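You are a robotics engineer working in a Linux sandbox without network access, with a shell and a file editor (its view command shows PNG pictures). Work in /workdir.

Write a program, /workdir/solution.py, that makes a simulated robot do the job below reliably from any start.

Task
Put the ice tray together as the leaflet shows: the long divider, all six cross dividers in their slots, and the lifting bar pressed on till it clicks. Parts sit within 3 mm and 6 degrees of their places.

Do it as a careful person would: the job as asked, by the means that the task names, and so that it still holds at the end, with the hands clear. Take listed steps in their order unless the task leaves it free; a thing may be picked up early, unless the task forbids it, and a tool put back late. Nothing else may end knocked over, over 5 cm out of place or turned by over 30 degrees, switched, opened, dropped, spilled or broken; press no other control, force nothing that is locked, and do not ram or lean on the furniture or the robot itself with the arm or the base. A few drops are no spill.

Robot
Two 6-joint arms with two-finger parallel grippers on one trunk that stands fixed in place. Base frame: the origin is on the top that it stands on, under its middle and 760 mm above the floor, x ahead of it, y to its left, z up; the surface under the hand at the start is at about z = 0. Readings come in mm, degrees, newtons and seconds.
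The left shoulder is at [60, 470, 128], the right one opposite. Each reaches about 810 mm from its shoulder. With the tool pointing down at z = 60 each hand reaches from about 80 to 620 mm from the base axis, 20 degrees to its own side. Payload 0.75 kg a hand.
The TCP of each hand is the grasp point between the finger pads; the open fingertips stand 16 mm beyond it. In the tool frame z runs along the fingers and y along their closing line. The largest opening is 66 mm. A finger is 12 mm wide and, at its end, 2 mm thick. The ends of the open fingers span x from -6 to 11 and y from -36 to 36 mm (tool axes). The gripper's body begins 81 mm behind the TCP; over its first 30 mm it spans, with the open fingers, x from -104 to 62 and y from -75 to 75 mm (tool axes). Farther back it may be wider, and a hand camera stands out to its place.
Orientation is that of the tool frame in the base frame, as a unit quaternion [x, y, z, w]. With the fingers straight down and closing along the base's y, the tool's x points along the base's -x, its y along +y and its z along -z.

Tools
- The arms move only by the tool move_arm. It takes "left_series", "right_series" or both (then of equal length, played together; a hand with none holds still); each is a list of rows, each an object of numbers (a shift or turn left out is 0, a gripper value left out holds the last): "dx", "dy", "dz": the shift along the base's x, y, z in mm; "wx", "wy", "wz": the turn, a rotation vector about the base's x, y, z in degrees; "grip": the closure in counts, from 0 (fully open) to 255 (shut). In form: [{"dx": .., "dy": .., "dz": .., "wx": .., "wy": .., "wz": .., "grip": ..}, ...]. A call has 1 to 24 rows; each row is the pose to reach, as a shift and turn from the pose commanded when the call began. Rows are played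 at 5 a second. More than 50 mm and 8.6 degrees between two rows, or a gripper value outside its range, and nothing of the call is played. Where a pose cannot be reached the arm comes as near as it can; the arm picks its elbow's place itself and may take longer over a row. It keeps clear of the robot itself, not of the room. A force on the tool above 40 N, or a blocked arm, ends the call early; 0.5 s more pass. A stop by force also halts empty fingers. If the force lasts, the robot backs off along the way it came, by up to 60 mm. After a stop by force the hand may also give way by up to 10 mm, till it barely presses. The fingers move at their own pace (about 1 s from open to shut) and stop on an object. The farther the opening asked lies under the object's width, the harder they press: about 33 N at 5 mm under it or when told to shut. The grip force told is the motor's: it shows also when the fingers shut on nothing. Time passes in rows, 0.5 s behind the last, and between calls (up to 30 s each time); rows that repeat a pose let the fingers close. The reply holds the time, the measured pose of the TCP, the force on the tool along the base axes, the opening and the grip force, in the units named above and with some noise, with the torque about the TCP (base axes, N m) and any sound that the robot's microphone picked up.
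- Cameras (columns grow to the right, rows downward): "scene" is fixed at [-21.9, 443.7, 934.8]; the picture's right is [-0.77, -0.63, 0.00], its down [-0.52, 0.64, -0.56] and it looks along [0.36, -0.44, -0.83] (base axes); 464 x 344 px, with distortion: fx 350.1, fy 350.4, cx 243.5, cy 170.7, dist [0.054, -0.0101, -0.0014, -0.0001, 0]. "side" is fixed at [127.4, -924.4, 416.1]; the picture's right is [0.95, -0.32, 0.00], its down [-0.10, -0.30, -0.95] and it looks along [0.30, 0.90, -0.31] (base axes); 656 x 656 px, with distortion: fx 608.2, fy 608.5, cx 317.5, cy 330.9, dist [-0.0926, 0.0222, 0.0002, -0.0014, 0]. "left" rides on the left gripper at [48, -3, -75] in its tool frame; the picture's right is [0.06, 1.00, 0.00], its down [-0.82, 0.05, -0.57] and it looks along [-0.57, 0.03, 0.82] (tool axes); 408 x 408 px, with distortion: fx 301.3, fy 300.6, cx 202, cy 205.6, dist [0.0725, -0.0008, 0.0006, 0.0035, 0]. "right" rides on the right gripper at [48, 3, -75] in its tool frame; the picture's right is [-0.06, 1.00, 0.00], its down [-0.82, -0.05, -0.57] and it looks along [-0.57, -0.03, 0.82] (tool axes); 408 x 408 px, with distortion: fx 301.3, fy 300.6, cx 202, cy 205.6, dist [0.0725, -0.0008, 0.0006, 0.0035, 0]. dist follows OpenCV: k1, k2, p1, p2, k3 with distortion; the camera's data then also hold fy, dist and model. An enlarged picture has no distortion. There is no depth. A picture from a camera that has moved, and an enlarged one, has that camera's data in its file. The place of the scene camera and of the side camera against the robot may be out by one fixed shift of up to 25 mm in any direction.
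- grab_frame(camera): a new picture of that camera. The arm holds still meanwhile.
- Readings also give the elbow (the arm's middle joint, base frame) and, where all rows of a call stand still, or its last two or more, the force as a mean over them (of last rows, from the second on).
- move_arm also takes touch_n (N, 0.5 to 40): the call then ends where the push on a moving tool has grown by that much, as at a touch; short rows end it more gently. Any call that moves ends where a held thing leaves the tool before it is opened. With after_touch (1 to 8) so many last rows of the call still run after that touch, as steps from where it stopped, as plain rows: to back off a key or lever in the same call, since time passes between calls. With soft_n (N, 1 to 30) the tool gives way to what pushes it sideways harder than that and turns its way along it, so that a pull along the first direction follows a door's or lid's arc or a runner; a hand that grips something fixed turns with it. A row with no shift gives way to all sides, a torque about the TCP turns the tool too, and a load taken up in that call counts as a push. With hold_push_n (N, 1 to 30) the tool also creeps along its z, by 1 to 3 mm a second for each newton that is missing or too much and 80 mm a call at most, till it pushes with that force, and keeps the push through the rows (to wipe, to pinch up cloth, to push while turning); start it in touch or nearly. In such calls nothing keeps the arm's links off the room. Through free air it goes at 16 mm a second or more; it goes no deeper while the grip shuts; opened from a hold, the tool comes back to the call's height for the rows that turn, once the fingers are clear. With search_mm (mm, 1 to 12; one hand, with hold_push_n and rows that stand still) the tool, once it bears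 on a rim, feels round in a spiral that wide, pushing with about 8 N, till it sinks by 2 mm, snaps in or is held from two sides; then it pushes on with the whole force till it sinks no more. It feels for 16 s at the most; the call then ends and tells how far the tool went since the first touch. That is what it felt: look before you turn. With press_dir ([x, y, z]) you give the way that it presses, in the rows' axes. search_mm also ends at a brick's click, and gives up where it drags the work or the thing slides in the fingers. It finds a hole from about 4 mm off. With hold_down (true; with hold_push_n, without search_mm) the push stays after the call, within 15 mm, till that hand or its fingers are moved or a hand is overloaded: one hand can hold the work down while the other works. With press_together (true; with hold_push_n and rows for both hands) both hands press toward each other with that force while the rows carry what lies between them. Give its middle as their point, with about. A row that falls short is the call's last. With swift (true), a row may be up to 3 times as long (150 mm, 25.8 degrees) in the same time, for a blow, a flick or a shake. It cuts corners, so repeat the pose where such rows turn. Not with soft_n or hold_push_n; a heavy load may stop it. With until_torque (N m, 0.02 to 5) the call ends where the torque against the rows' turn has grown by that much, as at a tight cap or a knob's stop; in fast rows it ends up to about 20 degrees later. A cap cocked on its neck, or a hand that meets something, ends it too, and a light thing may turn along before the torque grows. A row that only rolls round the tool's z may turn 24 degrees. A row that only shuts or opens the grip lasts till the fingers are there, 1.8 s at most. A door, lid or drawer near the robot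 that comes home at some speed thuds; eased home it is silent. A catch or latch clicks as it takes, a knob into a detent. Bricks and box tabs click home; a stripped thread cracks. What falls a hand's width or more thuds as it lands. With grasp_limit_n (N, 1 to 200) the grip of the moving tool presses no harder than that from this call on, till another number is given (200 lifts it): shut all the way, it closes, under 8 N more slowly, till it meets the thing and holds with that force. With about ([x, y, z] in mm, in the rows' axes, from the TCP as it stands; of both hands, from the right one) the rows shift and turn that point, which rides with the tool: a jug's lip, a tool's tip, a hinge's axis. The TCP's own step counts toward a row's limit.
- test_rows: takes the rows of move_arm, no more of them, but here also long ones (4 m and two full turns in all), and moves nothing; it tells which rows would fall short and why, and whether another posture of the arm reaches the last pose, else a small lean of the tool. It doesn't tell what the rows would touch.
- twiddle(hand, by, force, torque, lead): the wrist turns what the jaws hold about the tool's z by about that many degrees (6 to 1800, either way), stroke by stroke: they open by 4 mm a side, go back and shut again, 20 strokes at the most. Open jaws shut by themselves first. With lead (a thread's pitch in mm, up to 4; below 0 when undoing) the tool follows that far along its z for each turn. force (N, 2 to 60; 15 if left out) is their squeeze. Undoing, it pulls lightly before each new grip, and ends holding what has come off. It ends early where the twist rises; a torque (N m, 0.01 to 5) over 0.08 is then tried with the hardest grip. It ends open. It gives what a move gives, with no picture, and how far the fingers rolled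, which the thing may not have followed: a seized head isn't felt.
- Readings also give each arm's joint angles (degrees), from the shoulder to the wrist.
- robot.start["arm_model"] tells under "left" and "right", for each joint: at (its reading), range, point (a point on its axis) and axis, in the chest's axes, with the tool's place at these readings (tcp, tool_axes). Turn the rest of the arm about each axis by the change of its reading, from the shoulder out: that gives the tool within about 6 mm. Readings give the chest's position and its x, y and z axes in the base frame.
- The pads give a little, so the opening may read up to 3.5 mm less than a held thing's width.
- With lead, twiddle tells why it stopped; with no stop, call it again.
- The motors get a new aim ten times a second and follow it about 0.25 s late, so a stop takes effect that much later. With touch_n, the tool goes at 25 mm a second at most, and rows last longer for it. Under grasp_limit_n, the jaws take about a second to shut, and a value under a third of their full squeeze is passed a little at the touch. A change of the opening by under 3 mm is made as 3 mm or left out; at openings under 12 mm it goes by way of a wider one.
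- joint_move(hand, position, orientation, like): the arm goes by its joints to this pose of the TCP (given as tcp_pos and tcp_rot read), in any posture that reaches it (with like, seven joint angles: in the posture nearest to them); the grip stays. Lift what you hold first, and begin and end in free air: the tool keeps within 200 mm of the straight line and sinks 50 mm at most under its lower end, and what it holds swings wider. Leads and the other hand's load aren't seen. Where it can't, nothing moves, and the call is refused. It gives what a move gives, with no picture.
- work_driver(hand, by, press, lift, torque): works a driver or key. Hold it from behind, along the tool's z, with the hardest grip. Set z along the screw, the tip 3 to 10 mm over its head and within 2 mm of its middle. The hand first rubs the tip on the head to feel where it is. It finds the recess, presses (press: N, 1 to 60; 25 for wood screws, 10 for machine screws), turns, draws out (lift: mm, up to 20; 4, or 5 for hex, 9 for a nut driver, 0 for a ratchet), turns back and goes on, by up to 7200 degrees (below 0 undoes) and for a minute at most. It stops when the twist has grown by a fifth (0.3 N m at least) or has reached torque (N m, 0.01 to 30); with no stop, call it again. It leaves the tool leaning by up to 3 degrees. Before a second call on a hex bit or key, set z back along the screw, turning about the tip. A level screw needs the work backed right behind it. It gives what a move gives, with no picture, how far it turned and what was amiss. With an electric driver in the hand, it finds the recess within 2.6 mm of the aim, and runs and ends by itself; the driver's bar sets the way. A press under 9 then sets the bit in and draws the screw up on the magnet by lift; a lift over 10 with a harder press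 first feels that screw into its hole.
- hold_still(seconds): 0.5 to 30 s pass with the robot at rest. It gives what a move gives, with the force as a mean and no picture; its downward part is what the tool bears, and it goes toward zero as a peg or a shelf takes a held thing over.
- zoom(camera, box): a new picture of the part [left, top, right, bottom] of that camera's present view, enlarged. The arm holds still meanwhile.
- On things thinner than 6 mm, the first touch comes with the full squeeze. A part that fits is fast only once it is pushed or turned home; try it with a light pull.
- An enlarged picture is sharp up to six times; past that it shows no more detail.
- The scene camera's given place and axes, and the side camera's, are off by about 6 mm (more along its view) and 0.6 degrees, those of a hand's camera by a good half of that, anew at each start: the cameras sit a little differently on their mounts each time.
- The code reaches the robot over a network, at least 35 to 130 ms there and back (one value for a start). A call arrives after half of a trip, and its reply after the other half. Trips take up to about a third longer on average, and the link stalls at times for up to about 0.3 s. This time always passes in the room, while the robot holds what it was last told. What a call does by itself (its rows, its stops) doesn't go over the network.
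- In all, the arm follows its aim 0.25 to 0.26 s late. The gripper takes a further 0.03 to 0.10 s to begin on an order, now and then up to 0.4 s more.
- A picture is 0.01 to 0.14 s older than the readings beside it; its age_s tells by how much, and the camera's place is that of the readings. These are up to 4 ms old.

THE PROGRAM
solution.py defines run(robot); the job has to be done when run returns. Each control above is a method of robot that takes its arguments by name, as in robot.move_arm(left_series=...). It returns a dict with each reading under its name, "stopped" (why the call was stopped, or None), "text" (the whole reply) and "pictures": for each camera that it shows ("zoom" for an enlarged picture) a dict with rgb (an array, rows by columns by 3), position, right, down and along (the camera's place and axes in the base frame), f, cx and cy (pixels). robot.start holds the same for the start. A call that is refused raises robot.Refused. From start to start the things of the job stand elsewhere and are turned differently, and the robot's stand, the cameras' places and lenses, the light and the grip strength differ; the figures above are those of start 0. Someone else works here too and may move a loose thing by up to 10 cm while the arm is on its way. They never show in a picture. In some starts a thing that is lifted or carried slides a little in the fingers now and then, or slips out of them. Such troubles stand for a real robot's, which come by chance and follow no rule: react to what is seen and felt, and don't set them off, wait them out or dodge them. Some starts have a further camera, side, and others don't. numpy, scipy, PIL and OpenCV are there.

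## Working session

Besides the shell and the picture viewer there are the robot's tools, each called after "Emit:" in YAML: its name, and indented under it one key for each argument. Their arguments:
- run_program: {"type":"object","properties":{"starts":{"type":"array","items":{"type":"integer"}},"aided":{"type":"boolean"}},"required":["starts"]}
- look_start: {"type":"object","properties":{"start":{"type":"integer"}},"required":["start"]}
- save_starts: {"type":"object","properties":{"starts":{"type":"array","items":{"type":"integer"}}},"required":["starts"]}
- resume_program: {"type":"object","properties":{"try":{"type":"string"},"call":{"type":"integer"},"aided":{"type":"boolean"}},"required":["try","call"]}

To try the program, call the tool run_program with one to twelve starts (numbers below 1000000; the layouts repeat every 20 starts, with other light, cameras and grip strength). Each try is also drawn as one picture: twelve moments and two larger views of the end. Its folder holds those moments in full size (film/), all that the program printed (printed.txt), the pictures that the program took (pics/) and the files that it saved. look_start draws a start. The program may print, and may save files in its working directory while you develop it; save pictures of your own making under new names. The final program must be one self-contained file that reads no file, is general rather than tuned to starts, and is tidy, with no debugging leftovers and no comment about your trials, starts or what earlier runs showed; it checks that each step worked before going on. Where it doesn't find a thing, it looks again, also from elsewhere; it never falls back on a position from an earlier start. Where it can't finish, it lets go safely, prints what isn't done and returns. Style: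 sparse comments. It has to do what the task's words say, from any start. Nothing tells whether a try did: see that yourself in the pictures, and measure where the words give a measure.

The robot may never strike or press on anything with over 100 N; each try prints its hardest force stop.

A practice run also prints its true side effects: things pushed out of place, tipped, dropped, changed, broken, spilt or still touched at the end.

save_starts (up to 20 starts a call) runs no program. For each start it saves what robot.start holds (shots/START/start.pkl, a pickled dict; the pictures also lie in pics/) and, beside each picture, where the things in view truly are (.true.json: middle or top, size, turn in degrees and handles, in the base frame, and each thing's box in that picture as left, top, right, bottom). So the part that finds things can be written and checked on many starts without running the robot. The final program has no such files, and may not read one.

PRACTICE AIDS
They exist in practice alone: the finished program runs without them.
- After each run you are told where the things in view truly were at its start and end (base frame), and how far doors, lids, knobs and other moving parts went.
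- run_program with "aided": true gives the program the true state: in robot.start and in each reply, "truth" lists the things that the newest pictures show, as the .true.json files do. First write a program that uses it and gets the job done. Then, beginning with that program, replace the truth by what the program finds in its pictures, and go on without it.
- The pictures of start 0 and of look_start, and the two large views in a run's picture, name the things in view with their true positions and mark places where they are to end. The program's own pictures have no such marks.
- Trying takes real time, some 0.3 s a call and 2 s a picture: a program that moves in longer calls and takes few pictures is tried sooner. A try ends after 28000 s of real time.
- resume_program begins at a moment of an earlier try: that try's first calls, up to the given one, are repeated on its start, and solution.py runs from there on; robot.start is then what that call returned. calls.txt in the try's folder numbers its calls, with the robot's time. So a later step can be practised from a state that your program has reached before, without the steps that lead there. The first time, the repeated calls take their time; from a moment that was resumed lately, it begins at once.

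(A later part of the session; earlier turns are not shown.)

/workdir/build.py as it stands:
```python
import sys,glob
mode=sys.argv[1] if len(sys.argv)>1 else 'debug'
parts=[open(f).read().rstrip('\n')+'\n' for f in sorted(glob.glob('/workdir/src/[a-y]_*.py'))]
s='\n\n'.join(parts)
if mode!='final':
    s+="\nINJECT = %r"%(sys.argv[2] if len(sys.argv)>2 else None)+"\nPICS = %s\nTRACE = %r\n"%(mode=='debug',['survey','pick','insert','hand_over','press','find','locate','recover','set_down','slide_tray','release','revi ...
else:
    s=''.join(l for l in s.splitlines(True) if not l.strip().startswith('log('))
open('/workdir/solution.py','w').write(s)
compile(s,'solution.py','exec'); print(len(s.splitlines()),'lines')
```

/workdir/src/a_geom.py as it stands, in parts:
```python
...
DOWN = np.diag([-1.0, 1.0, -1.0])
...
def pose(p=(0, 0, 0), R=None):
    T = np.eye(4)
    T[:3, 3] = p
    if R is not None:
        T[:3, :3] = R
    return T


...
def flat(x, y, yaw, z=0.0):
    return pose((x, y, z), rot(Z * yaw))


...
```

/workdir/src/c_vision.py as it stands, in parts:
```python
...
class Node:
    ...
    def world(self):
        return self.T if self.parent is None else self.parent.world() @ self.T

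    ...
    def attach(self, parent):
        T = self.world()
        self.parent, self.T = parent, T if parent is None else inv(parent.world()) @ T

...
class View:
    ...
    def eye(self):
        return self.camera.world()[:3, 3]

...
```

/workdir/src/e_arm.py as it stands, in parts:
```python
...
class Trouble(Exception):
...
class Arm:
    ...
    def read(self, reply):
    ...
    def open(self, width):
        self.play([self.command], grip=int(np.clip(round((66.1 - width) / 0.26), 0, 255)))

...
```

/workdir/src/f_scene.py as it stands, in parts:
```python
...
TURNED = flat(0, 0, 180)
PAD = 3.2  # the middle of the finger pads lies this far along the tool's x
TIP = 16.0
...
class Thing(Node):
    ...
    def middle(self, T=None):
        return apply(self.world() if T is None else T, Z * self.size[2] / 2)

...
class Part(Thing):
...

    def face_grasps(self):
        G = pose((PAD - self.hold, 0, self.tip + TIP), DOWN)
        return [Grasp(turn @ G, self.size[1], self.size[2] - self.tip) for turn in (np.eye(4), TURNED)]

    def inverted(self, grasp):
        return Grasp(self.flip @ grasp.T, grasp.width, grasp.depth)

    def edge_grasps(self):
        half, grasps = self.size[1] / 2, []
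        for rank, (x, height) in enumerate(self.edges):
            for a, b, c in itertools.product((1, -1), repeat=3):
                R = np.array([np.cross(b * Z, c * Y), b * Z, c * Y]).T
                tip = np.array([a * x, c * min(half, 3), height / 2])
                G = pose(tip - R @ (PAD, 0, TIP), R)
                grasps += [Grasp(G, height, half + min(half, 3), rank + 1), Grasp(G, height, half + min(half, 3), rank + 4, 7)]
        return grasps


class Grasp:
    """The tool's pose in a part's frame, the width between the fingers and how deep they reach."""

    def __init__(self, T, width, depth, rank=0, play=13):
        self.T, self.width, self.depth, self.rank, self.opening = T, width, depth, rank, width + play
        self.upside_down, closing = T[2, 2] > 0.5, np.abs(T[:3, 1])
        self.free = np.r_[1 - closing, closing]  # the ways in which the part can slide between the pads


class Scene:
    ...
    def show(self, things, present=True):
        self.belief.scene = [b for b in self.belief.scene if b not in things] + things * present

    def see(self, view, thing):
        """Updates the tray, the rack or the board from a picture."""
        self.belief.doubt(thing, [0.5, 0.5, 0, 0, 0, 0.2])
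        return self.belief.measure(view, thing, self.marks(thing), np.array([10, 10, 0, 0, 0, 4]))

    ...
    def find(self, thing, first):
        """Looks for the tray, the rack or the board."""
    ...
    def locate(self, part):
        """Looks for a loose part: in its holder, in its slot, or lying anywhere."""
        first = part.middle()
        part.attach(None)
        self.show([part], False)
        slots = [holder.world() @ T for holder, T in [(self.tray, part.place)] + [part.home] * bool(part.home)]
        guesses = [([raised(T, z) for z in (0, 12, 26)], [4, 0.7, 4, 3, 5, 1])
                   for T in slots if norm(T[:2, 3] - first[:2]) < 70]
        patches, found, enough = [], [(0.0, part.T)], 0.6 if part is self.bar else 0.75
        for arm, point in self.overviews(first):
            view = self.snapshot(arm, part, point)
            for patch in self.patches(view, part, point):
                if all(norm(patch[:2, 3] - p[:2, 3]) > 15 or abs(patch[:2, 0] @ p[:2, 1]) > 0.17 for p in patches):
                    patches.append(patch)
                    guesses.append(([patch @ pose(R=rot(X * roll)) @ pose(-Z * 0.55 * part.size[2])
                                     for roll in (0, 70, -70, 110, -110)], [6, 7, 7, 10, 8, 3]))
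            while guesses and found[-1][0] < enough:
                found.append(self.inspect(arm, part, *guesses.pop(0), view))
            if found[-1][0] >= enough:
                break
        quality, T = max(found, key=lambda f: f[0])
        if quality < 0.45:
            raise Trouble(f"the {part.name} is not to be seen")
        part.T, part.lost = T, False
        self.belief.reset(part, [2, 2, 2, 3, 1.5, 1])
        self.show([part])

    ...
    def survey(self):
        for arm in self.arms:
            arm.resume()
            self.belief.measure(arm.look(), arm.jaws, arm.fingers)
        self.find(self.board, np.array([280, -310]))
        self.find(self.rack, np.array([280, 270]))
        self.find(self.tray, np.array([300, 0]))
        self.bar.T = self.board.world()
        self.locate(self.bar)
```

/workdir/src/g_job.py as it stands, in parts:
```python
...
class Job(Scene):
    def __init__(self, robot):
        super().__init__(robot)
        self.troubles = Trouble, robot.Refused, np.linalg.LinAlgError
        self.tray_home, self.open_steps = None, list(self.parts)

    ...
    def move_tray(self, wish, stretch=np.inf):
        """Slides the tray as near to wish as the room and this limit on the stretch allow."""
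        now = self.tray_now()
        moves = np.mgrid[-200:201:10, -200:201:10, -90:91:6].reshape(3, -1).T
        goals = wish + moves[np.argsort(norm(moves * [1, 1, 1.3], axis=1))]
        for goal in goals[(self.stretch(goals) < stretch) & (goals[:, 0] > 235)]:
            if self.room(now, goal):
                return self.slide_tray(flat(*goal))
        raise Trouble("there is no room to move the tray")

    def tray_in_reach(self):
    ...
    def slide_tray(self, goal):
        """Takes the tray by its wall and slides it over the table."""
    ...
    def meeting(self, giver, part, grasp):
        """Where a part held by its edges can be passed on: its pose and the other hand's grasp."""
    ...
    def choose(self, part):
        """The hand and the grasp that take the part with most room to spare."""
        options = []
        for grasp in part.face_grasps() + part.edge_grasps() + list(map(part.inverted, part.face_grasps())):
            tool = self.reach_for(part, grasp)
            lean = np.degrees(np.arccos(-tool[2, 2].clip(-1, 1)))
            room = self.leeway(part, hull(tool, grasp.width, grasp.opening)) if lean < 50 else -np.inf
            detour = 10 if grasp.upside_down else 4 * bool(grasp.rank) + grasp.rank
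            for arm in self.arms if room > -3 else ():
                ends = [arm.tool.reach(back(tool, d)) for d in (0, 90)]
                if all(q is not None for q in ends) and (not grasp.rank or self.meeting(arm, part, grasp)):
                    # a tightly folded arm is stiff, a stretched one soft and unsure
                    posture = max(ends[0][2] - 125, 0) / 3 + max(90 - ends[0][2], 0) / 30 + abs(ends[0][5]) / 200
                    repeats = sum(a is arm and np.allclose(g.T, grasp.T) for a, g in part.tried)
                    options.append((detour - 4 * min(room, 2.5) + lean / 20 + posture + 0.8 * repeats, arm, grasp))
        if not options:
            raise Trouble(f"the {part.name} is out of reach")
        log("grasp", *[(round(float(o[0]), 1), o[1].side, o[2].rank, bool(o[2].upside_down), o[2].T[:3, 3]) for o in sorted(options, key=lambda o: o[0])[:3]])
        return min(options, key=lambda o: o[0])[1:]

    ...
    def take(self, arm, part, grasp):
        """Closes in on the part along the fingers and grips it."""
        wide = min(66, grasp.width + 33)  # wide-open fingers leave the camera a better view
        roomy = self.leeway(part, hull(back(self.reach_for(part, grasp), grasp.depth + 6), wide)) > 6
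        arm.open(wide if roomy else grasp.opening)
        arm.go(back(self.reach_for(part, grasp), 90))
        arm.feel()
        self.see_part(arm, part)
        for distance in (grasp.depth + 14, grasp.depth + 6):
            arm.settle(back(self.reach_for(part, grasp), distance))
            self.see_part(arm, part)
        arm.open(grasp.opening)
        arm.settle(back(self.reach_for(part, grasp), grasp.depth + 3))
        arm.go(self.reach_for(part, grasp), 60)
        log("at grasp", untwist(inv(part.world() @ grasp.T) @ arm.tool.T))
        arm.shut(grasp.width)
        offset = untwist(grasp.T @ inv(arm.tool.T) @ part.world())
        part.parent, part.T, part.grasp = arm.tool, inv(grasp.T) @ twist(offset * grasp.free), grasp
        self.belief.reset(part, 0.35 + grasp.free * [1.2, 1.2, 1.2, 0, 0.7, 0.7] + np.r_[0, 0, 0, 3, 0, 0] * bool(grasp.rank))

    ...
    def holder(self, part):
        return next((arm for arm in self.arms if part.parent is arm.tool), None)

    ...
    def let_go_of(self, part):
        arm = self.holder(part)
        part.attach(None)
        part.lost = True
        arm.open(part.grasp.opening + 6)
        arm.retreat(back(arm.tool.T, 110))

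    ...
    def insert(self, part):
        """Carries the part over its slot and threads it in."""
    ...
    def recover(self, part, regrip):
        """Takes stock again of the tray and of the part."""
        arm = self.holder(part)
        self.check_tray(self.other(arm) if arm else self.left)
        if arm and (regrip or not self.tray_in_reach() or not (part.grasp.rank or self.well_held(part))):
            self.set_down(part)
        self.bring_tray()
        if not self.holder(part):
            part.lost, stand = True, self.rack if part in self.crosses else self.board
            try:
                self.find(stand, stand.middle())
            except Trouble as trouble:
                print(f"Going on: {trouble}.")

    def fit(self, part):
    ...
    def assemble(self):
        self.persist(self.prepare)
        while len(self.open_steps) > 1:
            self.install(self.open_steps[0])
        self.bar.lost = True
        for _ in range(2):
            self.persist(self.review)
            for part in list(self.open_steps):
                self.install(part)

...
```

```bash
cd /workdir && grep -v '^\[.*\] m[0-9]' runs/028_start67/log.txt | cut -c1-150 | awk '/INJECT/{n++} n>=2' | grep -v "> withdraw\|> recover\|error\|> release\|seated\|gap \|> insert" | head -32; tail -7 runs/028_start67/log.txt; echo; grep -v '^\[.*\] m[0-9]' runs/028_start66/log.txt | cut -c1-150 | awk '/INJECT/{n++} n==2' | grep -v "> withdraw\|> recover\|error\|> release\|seated\|> find" | head -50
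```

```text
[194 314.3] INJECT drop at [297.9  90.3 140.4]
[195 319.1] STOPPED move_arm injected drop
[195 319.1] TROUBLE the left arm was stopped (injected drop)
[200 325.1] > find rack 
[203 329.7] > locate cross divider 6
[211 343.3] inspect [0.24, 0.17, 0.15] (array([305.3, 125.1,  11.1]), array([-0.3, -0.8, 10. ]))
[215 352.2] inspect [0.87, 0.86, 0.0, 0.61, 0.21, 0.56, 0.87, 0.87, 0.56] (array([315.9,  95.2,   0.5]), array([-0.7, -7.4,  6.7]))
[215 352.2] > pick cross divider 6
[215 352.2] grasp (6.4, 'right', 0, False, array([-16. ,   0. ,  41.7]))
[229 379.5] at grasp [-2.7  8.1 -6.  -1.2 -0.4  0.3]
[234 384.1] in hand [ -1.    1.2 -23.6  -0.9  -0.1  -0.3]
[264 422.0] > pick cross divider 5
[264 422.0] grasp (-9.7, 'left', 0, False, array([-16. ,   0. ,  41.7])) (-9.4, 'left', 0, False, array([16. , -0. , 41.7]))
[277 444.3] at grasp [ 0.3 -2.5 -0.2 -6.8  0.4 -0. ]
[282 449.1] in hand [-0.4  0.   0.1 -0.   0.1  0. ]
[302 474.1] > pick cross divider 4
[302 474.1] grasp (-9.8, 'left', 0, False, array([-16. ,   0. ,  41.7])) (-9.3, 'left', 0, False, array([16. , -0. , 41.7]))
[312 489.3] at grasp [ 1.1 -1.7  0.4 -6.3 -0.1  0.2]
[317 494.1] in hand [-0.7  0.1 -0.1  0.   3.4  0. ]
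[340 524.8] > pick cross divider 3
[340 524.8] grasp (-9.3, 'left', 0, False, array([16. , -0. , 41.7])) (-8.3, 'left', 0, False, array([-16. ,   0. ,  41.7]))
[350 540.1] at grasp [ 0.3  1.6 -0.3  4.7 -0.1 -0.1]
[355 544.9] in hand [-0.2 -0.8  0.6 -1.  -0.  -0. ]
[355 544.9] INJECT drop at [231.3  67.1 138.3]
[356 551.3] STOPPED move_arm injected drop
[356 551.3] TROUBLE the left arm was stopped (injected drop)
[361 557.1] TROUBLE there is no room to move the tray
[362 557.1] TROUBLE there is no room to move the tray
[363 557.1] TROUBLE there is no room to move the tray
[364 557.1] TROUBLE there is no room to move the tray
[365 557.1] TROUBLE there is no room to move the tray
[366 557.1] TROUBLE there is no room to move the tray
[369 557.1] > withdraw
[369 557.1] tray [246.1  37.7  -0.3] -4.1
[369 557.1] rack [299.8 267.9  -0. ] -89.0
[369 557.1] board [ 307.3 -297.5    0.1] -89.7
[369 557.1] left offsets [ 2.2  1.5 -0.5 -4.2 -2.6 -0.2]
[369 557.1] right offsets [ 0.8  0.1  0.4 -1.8 -1.9  1.7]
[369 557.1] cpu 130.142168032

[277 529.2] INJECT drop at [288.4 244.1 145. ]
[278 533.5] STOPPED move_arm injected drop
[278 533.5] TROUBLE the left arm was stopped (injected drop)
[286 544.2] > locate cross divider 5
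[294 558.3] inspect [-0.15, 0.17, 0.17] (array([307.5, 252.5,  23.1]), array([ 0.3, -0.3, 10. ]))
[300 575.9] inspect [0.83, -0.1, 0.83, 0.59, 0.1, 0.6, 0.83, 0.83, 0.6] (array([246.3, 261.2,   9. ]), array([-1.8,  6.5,  7.4]))
[300 575.9] > pick cross divider 5
[300 575.9] grasp (14.0, 'left', 0, False, array([16. , -0. , 41.7]))
[316 610.0] FORCE left [-8.7  9.9 25.1] [272.6 289.1  60.8]
[316 610.0] TROUBLE the left hand met something
[317 610.7] STOPPED move_arm stopped in row 1 (left hand): the force on the tool passed its limit at 53 N (the readings are from after the stop); the 
[317 610.7] TROUBLE the left arm was stopped (stopped in row 1 (left hand): the force on the tool passed its limit at 53 N (the readings are from afte
[318 611.9] FORCE left [-4.4  0.4 18.2] [273.6 280.8  72. ]
[327 629.8] > locate cross divider 5
[335 644.3] inspect [0.83, 0.33, 0.83, 0.66, -0.01, 0.65, 0.83, 0.83, 0.65] (array([249.4, 254.2,   8.4]), array([-1.8,  6.5,  7.4]))
[335 644.3] > pick cross divider 5
[335 644.3] grasp (16.2, 'left', 0, False, array([16. , -0. , 41.7]))
[351 680.1] FORCE left [-8.6 10.2 21.4] [271.9 282.4  56.8]
[351 680.1] TROUBLE the left hand met something
[352 680.9] STOPPED move_arm stopped in row 1 (left hand): the force on the tool passed its limit at 48 N (the readings are from after the stop); the 
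[352 680.9] TROUBLE the left arm was stopped (stopped in row 1 (left hand): the force on the tool passed its limit at 48 N (the readings are from afte
[362 699.9] > locate cross divider 5
[370 714.2] inspect [0.81, 0.02, 0.81, 0.66, 0.18, 0.65, 0.81, 0.8, 0.65] (array([257.2, 246.6,   9. ]), array([-1.9,  6.5,  7.4]))
[370 714.2] > pick cross divider 5
[370 714.2] grasp (14.8, 'left', 0, False, array([16. , -0. , 41.7]))
[381 743.8] FORCE left [-7.7  8.4 18.7] [279.1 275.   55.6]
[381 743.8] at grasp [ 5.7  6.3 -4.1 -1.   1.2  0.7]
[383 745.9] gap 9.9 3.0 33.0
[383 745.9] TROUBLE the left hand did not get the grip it meant
[392 764.3] > locate cross divider 5
[400 778.5] inspect [0.83, 0.02, 0.82, 0.64, 0.04, 0.64, 0.83, 0.83, 0.64] (array([265.3, 230.2,   9.7]), array([-1.8,  6.6,  7.3]))
[400 778.5] > pick cross divider 5
[400 778.5] grasp (3.9, 'left', 0, False, array([-16. ,   0. ,  41.7])) (15.3, 'left', 0, False, array([16. , -0. , 41.7])) (17.6, 'left', 1, False, a
[411 804.4] at grasp [ 0.7 -0.9  0.1 -0.3  0.2  0. ]
[413 806.3] gap 2.2 3.0 33.1
[416 809.1] in hand [-0.7 -0.1  1.4 -0.2  0.3  0.3]
[416 809.1] > insert cross divider 5
[438 840.7] > pick cross divider 4
[438 840.7] grasp (-9.8, 'left', 0, False, array([-16. ,   0. ,  41.7])) (-9.3, 'left', 0, False, array([16. , -0. , 41.7]))
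[448 857.0] at grasp [-0.6 -1.7 -0.4 -6.7  0.1  0. ]
[450 858.9] gap 2.2 3.0 33.1
[453 861.7] in hand [-1.1 -0.4  0.4 -0.6  0.5  0.1]
[453 861.7] > insert cross divider 4
[473 891.0] > pick cross divider 3
[473 891.0] grasp (-9.5, 'left', 0, False, array([-16. ,   0. ,  41.7])) (-9.3, 'left', 0, False, array([16. , -0. , 41.7]))
[483 908.4] at grasp [-0.1  0.6 -0.8  0.2 -0.   0. ]
[485 910.3] gap 2.2 3.0 33.2
[488 913.0] in hand [ 0.3 -0.3  0.5 -0.4  0.2  0.1]
[488 913.0] > insert cross divider 3
```

```bash
cd /workdir && python3 - <<'E'
p='src/f_scene.py'; s=open(p).read()
s=s.replace('''    def face_grasps(self):
        G = pose((PAD - self.hold, 0, self.tip + TIP), DOWN)
        return [Grasp(turn @ G, self.size[1], self.size[2] - self.tip) for turn in (np.eye(4), TURNED)]

    def inverted(self, grasp):
        return Grasp(self.flip @ grasp.T, grasp.width, grasp.depth)
''','''    def face_grasps(self, side=1, cost=0):
        G = pose((PAD - side * self.hold, 0, self.tip + TIP), DOWN)
        return [Grasp(turn @ G, self.size[1], self.size[2] - self.tip, cost) for turn in (np.eye(4), TURNED)]

    def inverted(self, grasp):
        return Grasp(self.flip @ grasp.T, grasp.width, grasp.depth, 10)
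''')
s=s.replace('''                grasps += [Grasp(G, height, half + min(half, 3), rank + 1), Grasp(G, height, half + min(half, 3), rank + 4, 7)]
        return grasps
''','''                grasps += [Grasp(G, height, half + min(half, 3), rank + cost, play) for cost, play in ((5, 13), (8, 7))]
        return grasps

    def grasps(self):
        upright = self.face_grasps()
        return upright + self.face_grasps(-1, 3) + self.edge_grasps() + list(map(self.inverted, upright))
''')
s=s.replace('''    def __init__(self, T, width, depth, rank=0, play=13):
        self.T, self.width, self.depth, self.rank, self.opening = T, width, depth, rank, width + play
        self.upside_down, closing = T[2, 2] > 0.5, np.abs(T[:3, 1])
''','''    def __init__(self, T, width, depth, cost, play=13):
        self.T, self.width, self.depth, self.cost, self.opening = T, width, depth, cost, width + play
        self.upside_down, self.by_edges, closing = T[2, 2] > 0.5, abs(T[2, 1]) > 0.5, np.abs(T[:3, 1])
''')
s=s.replace('''    def see(self, view, thing):''','''    def lose(self, part):
        """Marks a part as to be looked for, near where it was last."""
        part.attach(None)
        part.lost = True
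        self.show([part], False)

    def see(self, view, thing):''')
s=s.replace('''        first = part.middle()
        part.attach(None)
        self.show([part], False)
        slots =''','''        first = part.middle()
        slots =''')
s=s.replace('''        self.bar.T = self.board.world()
''','''        self.bar.T = self.board.world()
        self.lose(self.bar)
''')
open(p,'w').write(s)
p='src/g_job.py'; s=open(p).read()
s=s.replace("for grasp in part.face_grasps() + part.edge_grasps() + list(map(part.inverted, part.face_grasps())):","for grasp in part.grasps():")
s=s.replace("            detour = 10 if grasp.upside_down else 4 * bool(grasp.rank) + grasp.rank\n","")
s=s.replace("(not grasp.rank or self.meeting(arm, part, grasp))","(not grasp.by_edges or self.meeting(arm, part, grasp))")
s=s.replace("options.append((detour - 4 * min(room, 2.5)","options.append((grasp.cost - 4 * min(room, 2.5)")
s=s.replace("o[2].rank, bool","o[2].cost, bool")
s=s.replace("* bool(grasp.rank))","* grasp.by_edges)")
s=s.replace("part.grasp.rank","part.grasp.by_edges")
s=s.replace('''        part.attach(None)
        part.lost = True
        arm.open(part.grasp.opening + 6)''','''        self.lose(part)
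        arm.open(part.grasp.opening + 6)''')
s=s.replace('''                part.attach(None)
                part.lost, part = True, None
''','''                self.lose(part)
                part = None
''')
s=s.replace('''            part.lost, stand = True, self.rack if part in self.crosses else self.board
            try:
                self.find(stand, stand.middle())
            except Trouble as trouble:
                print(f"Going on: {trouble}.")
''','''            self.lose(part)
            stand = self.rack if part in self.crosses else self.board
            try:
                self.find(stand, stand.middle())
            except Trouble as trouble:
                print(f"Going on: {trouble}.")
''')
s=s.replace('''            part.lost = True
            self.open_steps.insert(0, part)''','''            self.lose(part)
            self.open_steps.insert(0, part)''')
s=s.replace("        self.bar.lost = True\n","        self.lose(self.bar)\n")
s=s.replace('''                return self.slide_tray(flat(*goal))
        raise Trouble("there is no room to move the tray")
''','''                return self.slide_tray(flat(*goal))
        print("There is no room to move the tray.")
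''')
open(p,'w').write(s)
E
grep -n "rank\|\.lost" src/*.py; sed -n '/    def recover/,/    def fit/p' src/g_job.py; sed -n '/    def review/,/    def let_go(/p' src/g_job.py
```

```text
src/f_scene.py:55:        self.place, self.home, self.grasp, self.lost, self.tried = np.eye(4), None, None, False, []
src/f_scene.py:66:        for rank, (x, height) in enumerate(self.edges):
src/f_scene.py:71:                grasps += [Grasp(G, height, half + min(half, 3), rank + cost, play) for cost, play in ((5, 13), (8, 7))]
src/f_scene.py:139:        part.lost = True
src/f_scene.py:238:        part.T, part.lost = T, False
src/g_job.py:425:        if part.lost:
    def recover(self, part, regrip):
        """Takes stock again of the tray and of the part."""
        arm = self.holder(part)
        self.check_tray(self.other(arm) if arm else self.left)
        if arm and (regrip or not self.tray_in_reach() or not (part.grasp.by_edges or self.well_held(part))):
            self.set_down(part)
        self.bring_tray()
        if not self.holder(part):
            self.lose(part)
            stand = self.rack if part in self.crosses else self.board
            try:
                self.find(stand, stand.middle())
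            except Trouble as trouble:
                print(f"Going on: {trouble}.")

    def fit(self, part):
    def review(self):
        """Looks the fitted parts over from both sides; any that is out of place is to be done again."""
        for arm in self.arms:
            self.watch_from(arm)
        fitted = self.load(self.tray)[1:]
        for part in self.amiss(fitted, *[arm.look(self.tray_outline()) for arm in self.arms])[::-1]:
            self.lose(part)
            self.open_steps.insert(0, part)

    def prepare(self):
        self.survey()
        self.check_tray(self.left)
        self.bring_tray()
        self.plan()

    def assemble(self):
        self.persist(self.prepare)
        while len(self.open_steps) > 1:
            self.install(self.open_steps[0])
        self.lose(self.bar)
        for _ in range(2):
            self.persist(self.review)
            for part in list(self.open_steps):
                self.install(part)

    def let_go(self):
```

```bash
cd /workdir && python3 - <<'E'
p='src/g_job.py'; s=open(p).read()
s=s.replace('''            self.lose(part)
            self.open_steps.insert(0, part)''','''            part.lost = True
            self.open_steps.insert(0, part)''')
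s=s.replace("        self.lose(self.bar)\n        for _ in range(2):","        self.bar.lost = True\n        for _ in range(2):")
s=s.replace('''        if not self.holder(part):
            self.lose(part)
            stand = self.rack if part in self.crosses else self.board
''','''        if not self.holder(part):
            part.lost, stand = True, self.rack if part in self.crosses else self.board
''')
open(p,'w').write(s)
p='src/f_scene.py'; s=open(p).read()
s=s.replace('''        first = part.middle()
        slots =''','''        self.lose(part)
        first = part.middle()
        slots =''')
s=s.replace('''        self.bar.T = self.board.world()
        self.lose(self.bar)
''','''        self.bar.T = self.board.world()
''')
open(p,'w').write(s)
E
python3 build.py nopics shove
```

```text
1921 lines
```

Emit:
run_program:
  starts: [69,70,71,72]

```text
start 69: the program ran to its end; ended at 2079 s after 854 calls; force stops 0; side effects: none; picture: runs/029_start69/film.png
truly, at the start (base frame, mm): ice tray middle [258.0, -20.0, 18.0], turned -90.0 degrees; long divider middle [276.0, -311.0, 31.0], turned -86.0 degrees; cross divider middle [258.0, 345.0, 34.0], turned 1.0 degrees; cross divider middle [259.0, 307.0, 34.0], turned 1.0 degrees; cross divider middle [259.0, 269.0, 34.0], turned 1.0 degrees; cross divider middle [260.0, 231.0, 34.0], turned 1.0 degrees; cross divider middle [260.0, 193.0, 34.0], turned 1.0 degrees; cross divider middle [261.0, 155.0, 34.0], turned 1.0 degrees; lifting bar middle [316.0, -328.0, 13.0], turned 94.0 degrees; nutcracker lever middle [617.0, 412.0, 200.0], turned to 100.0 degrees (shut 0.0, open 100.0); nutcracker middle [477.0, 412.0, 29.0], turned -90.0 degrees; crisper box middle [493.0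, 573.0, 86.0], turned -90.0 degrees; divider rack middle [259.0, 250.0, 11.0], turned -89.0 degrees; coffee mill crank middle [600.0, -14.0, 237.0], turned to 0.0 degrees (shut 0.0, open 360.0); drying board middle [246.0, -313.0, 11.0], turned -86.0 degrees; ice tray leaflet middle [599.0, -308.0, 133.0], turned -86.0 degrees
truly, at the end (base frame, mm): ice tray middle [250.0, -21.0, 18.0], turned -161.0 degrees; long divider middle [250.0, -21.0, 25.0], turned -161.0 degrees; cross divider middle [257.0, 347.0, 34.0], turned 1.0 degrees; cross divider middle [258.0, 309.0, 34.0], turned 1.0 degrees; cross divider middle [266.0, -16.0, 28.0], turned 109.0 degrees; cross divider middle [234.0, -27.0, 28.0], turned 109.0 degrees; cross divider middle [202.0, -37.0, 28.0], turned -71.0 degrees; cross divider middle [169.0, -48.0, 28.0], turned -71.0 degrees; lifting bar middle [316.0, -328.0, 13.0], turned 94.0 degrees; divider rack middle [259.0, 252.0, 11.0], turned -89.0 degrees; drying board middle [246.0, -313.0, 11.0], turned -86.0 degrees; coffee mill crank middle [600.0, -14.0, 237.0], turned to 0.0 degrees (shut 0.0, open 360.0); nutcracker middle [477.0, 412.0, 29.0], turned -90.0 degrees; nutcracker lever middle [617.0, 412.0, 200.0], turned to 100.0 degrees (shut 0.0, open 100.0); ice tray leaflet middle [599.0, -308.0, 133.0], turned -86.0 degrees
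truly, parts that move: nutcracker lever turns from 0 (shut) to 100 (open) degrees: 100 at the start, 100 to 100 on the way, 100 at the end; coffee mill crank turns from 0 (shut) to 360 (open) degrees: 0 at the start, 0 to 0 on the way, 0 at the end
Trying again: the tray is not where it was.
Trying again: the left hand did not get the grip it meant.
Trying again: the cross divider 5 is not where it was.
Trying again: the cross divider 5 is not where it was.
Trying again: the right arm fell short.
Trying again: the cross divider 5 is not where it was.
Trying again: the right hand did not get the grip it meant.
Trying again: the cross divider 5 is not where it was.
Trying again: the cross divider 5 is not where it was.
Trying again: the cross divider 5 is not where it was.
Could not assemble the tray: the cross divider 5 is not where it was.
Not done: cross divider 5, cross divider 6, lifting bar.

start 70: the program ran to its end; ended at 796 s after 515 calls; force stops 0; side effects: none; picture: runs/029_start70/film.png
truly, at the start (base frame, mm): ice tray middle [350.0, -46.0, 18.0], turned -25.0 degrees; long divider middle [333.0, -359.0, 31.0], turned -90.0 degrees; cross divider middle [296.0, 336.0, 34.0], turned 1.0 degrees; cross divider middle [297.0, 298.0, 34.0], turned 1.0 degrees; cross divider middle [297.0, 260.0, 34.0], turned 1.0 degrees; cross divider middle [298.0, 222.0, 34.0], turned 1.0 degrees; cross divider middle [299.0, 184.0, 34.0], turned 1.0 degrees; cross divider middle [299.0, 146.0, 34.0], turned 1.0 degrees; lifting bar middle [306.0, -348.0, 22.0], turned -89.0 degrees; divider rack middle [298.0, 241.0, 11.0], turned -89.0 degrees; coffee mill crank middle [650.0, -14.0, 237.0], turned to 0.0 degrees (shut 0.0,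 open 360.0); drying board middle [302.0, -359.0, 11.0], turned -90.0 degrees; nutcracker lever middle [667.0, 412.0, 200.0], turned to 100.0 degrees (shut 0.0, open 100.0)
truly, at the end (base frame, mm): ice tray middle [345.0, -43.0, 18.0], turned -26.0 degrees; long divider middle [345.0, -43.0, 25.0], turned -26.0 degrees; cross divider middle [269.0, -7.0, 28.0], turned 64.0 degrees; cross divider middle [299.0, -21.0, 28.0], turned 64.0 degrees; cross divider middle [330.0, -36.0, 28.0], turned 64.0 degrees; cross divider middle [360.0, -51.0, 28.0], turned -115.0 degrees; cross divider middle [391.0, -66.0, 28.0], turned -116.0 degrees; cross divider middle [422.0, -80.0, 28.0], turned -116.0 degrees; lifting bar middle [345.0, -43.0, 50.0], turned -26.0 degrees; divider rack middle [298.0, 241.0, 11.0], turned -89.0 degrees; drying board middle [303.0, -359.0, 11.0], turned -90.0 degrees; ice tray leaflet middle [619.0, -335.0, 133.0], turned -95.0 degrees; coffee mill crank middle [650.0, -14.0, 237.0], turned to 0.0 degrees (shut 0.0, open 360.0); nutcracker middle [527.0, 412.0, 29.0], turned -90.0 degrees
truly, parts that move: coffee mill crank turns from 0 (shut) to 360 (open) degrees: 0 at the start, 0 to 0 on the way, 0 at the end; nutcracker lever turns from 0 (shut) to 100 (open) degrees: 100 at the start, 100 to 100 on the way, 100 at the end
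Trying again: the long divider is not where it was.
Trying again: the cross divider 4 is not where it was.
Trying again: the lifting bar is not where it was.
The ice tray is assembled.

start 71: the program ran to its end; ended at 1006 s after 543 calls; force stops 0; side effects: none; picture: runs/029_start71/film.png
truly, at the start (base frame, mm): ice tray middle [327.0, 18.0, 18.0], turned -23.0 degrees; long divider middle [328.0, -332.0, 31.0], turned -90.0 degrees; cross divider middle [293.0, 350.0, 34.0], turned 2.0 degrees; cross divider middle [295.0, 312.0, 34.0], turned 2.0 degrees; cross divider middle [296.0, 275.0, 34.0], turned 2.0 degrees; cross divider middle [297.0, 237.0, 34.0], turned 2.0 degrees; cross divider middle [298.0, 199.0, 34.0], turned 2.0 degrees; cross divider middle [299.0, 161.0, 34.0], turned 2.0 degrees; lifting bar middle [282.0, -388.0, 28.0], turned -95.0 degrees; divider rack middle [296.0, 256.0, 11.0], turned -88.0 degrees; coffee mill crank middle [650.0, -14.0, 237.0], turned to 0.0 degrees (shut 0.0, open 360.0); drying board middle [298.0, -332.0, 11.0], turned -90.0 degrees; nutcracker lever middle [667.0, 412.0, 200.0], turned to 100.0 degrees (shut 0.0, open 100.0); nutcracker middle [527.0, 412.0, 29.0], turned -90.0 degrees; crisper box middle [475.0, 556.0, 86.0], turned -90.0 degrees; ice tray leaflet middle [648.0, -358.0, 133.0], turned -91.0 degrees
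truly, at the end (base frame, mm): ice tray middle [325.0, 17.0, 18.0], turned -23.0 degrees; long divider middle [325.0, 17.0, 25.0], turned -23.0 degrees; cross divider middle [246.0, 51.0, 28.0], turned 67.0 degrees; cross divider middle [278.0, 37.0, 28.0], turned 67.0 degrees; cross divider middle [309.0, 24.0, 28.0], turned 67.0 degrees; cross divider middle [341.0, 10.0, 28.0], turned -113.0 degrees; cross divider middle [372.0, -3.0, 28.0], turned -113.0 degrees; cross divider middle [403.0, -16.0, 28.0], turned -113.0 degrees; lifting bar middle [325.0, 17.0, 50.0], turned -23.0 degrees; divider rack middle [296.0, 256.0, 11.0], turned -88.0 degrees; drying board middle [297.0, -332.0, 11.0], turned -90.0 degrees; ice tray leaflet middle [648.0, -358.0, 133.0], turned -91.0 degrees; coffee mill crank middle [650.0, -14.0, 237.0], turned to 0.0 degrees (shut 0.0, open 360.0); crisper box middle [475.0, 556.0, 86.0], turned -90.0 degrees; nutcracker middle [527.0, 412.0, 29.0], turned -90.0 degrees; folded white t-shirt middle [271.0, -370.0, -174.0], turned -89.0 degrees
truly, parts that move: coffee mill crank turns from 0 (shut) to 360 (open) degrees: 0 at the start, 0 to 0 on the way, 0 at the end; nutcracker lever turns from 0 (shut) to 100 (open) degrees: 100 at the start, 100 to 100 on the way, 100 at the end
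Trying again: the long divider is not where it was.
Trying again: the place of the cross divider 2 is out of reach.
Trying again: the cross divider 5 is not where it was.
Trying again: the lifting bar is not where it was.
The ice tray is assembled.

start 72: the program ran to its end; ended at 705 s after 463 calls; force stops 0; side effects: none; picture: runs/029_start72/film.png
truly, at the start (base frame, mm): ice tray middle [320.0, -33.0, 18.0], turned 71.0 degrees; long divider middle [338.0, -310.0, 31.0], turned -90.0 degrees; cross divider middle [296.0, 356.0, 34.0], turned 2.0 degrees; cross divider middle [297.0, 318.0, 34.0], turned 2.0 degrees; cross divider middle [298.0, 280.0, 34.0], turned 2.0 degrees; cross divider middle [299.0, 242.0, 34.0], turned 2.0 degrees; cross divider middle [300.0, 204.0, 34.0], turned 2.0 degrees; cross divider middle [300.0, 166.0, 34.0], turned 2.0 degrees; lifting bar middle [250.0, -381.0, 16.0], turned -87.0 degrees; divider rack middle [298.0, 261.0, 11.0], turned -88.0 degrees; coffee mill crank middle [650.0, -14.0, 237.0], turned to 0.0 degrees (shut 0.0, open 360.0); drying board middle [308.0, -310.0, 11.0], turned -90.0 degrees; ice tray leaflet middle [623.0, -285.0, 133.0], turned -94.0 degrees; nutcracker middle [527.0, 412.0, 29.0], turned -90.0 degrees; nutcracker lever middle [667.0, 412.0, 200.0], turned to 100.0 degrees (shut 0.0, open 100.0)
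truly, at the end (base frame, mm): ice tray middle [321.0, -31.0, 18.0], turned 71.0 degrees; long divider middle [321.0, -31.0, 25.0], turned -109.0 degrees; cross divider middle [348.0, 50.0, 28.0], turned 161.0 degrees; cross divider middle [337.0, 17.0, 28.0], turned 161.0 degrees; cross divider middle [326.0, -15.0, 28.0], turned 162.0 degrees; cross divider middle [315.0, -47.0, 28.0], turned -19.0 degrees; cross divider middle [305.0, -79.0, 28.0], turned -18.0 degrees; cross divider middle [294.0, -111.0, 28.0], turned -19.0 degrees; lifting bar middle [321.0, -31.0, 50.0], turned -109.0 degrees; drying board middle [307.0, -310.0, 11.0], turned -90.0 degrees; divider rack middle [298.0, 257.0, 11.0], turned -88.0 degrees; ice tray leaflet middle [623.0, -285.0, 133.0], turned -94.0 degrees; coffee mill crank middle [650.0, -14.0, 237.0], turned to 0.0 degrees (shut 0.0, open 360.0)
truly, parts that move: coffee mill crank turns from 0 (shut) to 360 (open) degrees: 0 at the start, 0 to 0 on the way, 0 at the end; nutcracker lever turns from 0 (shut) to 100 (open) degrees: 100 at the start, 100 to 100 on the way, 100 at the end
Trying again: the lifting bar is not where it was.
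The ice tray is assembled.
```

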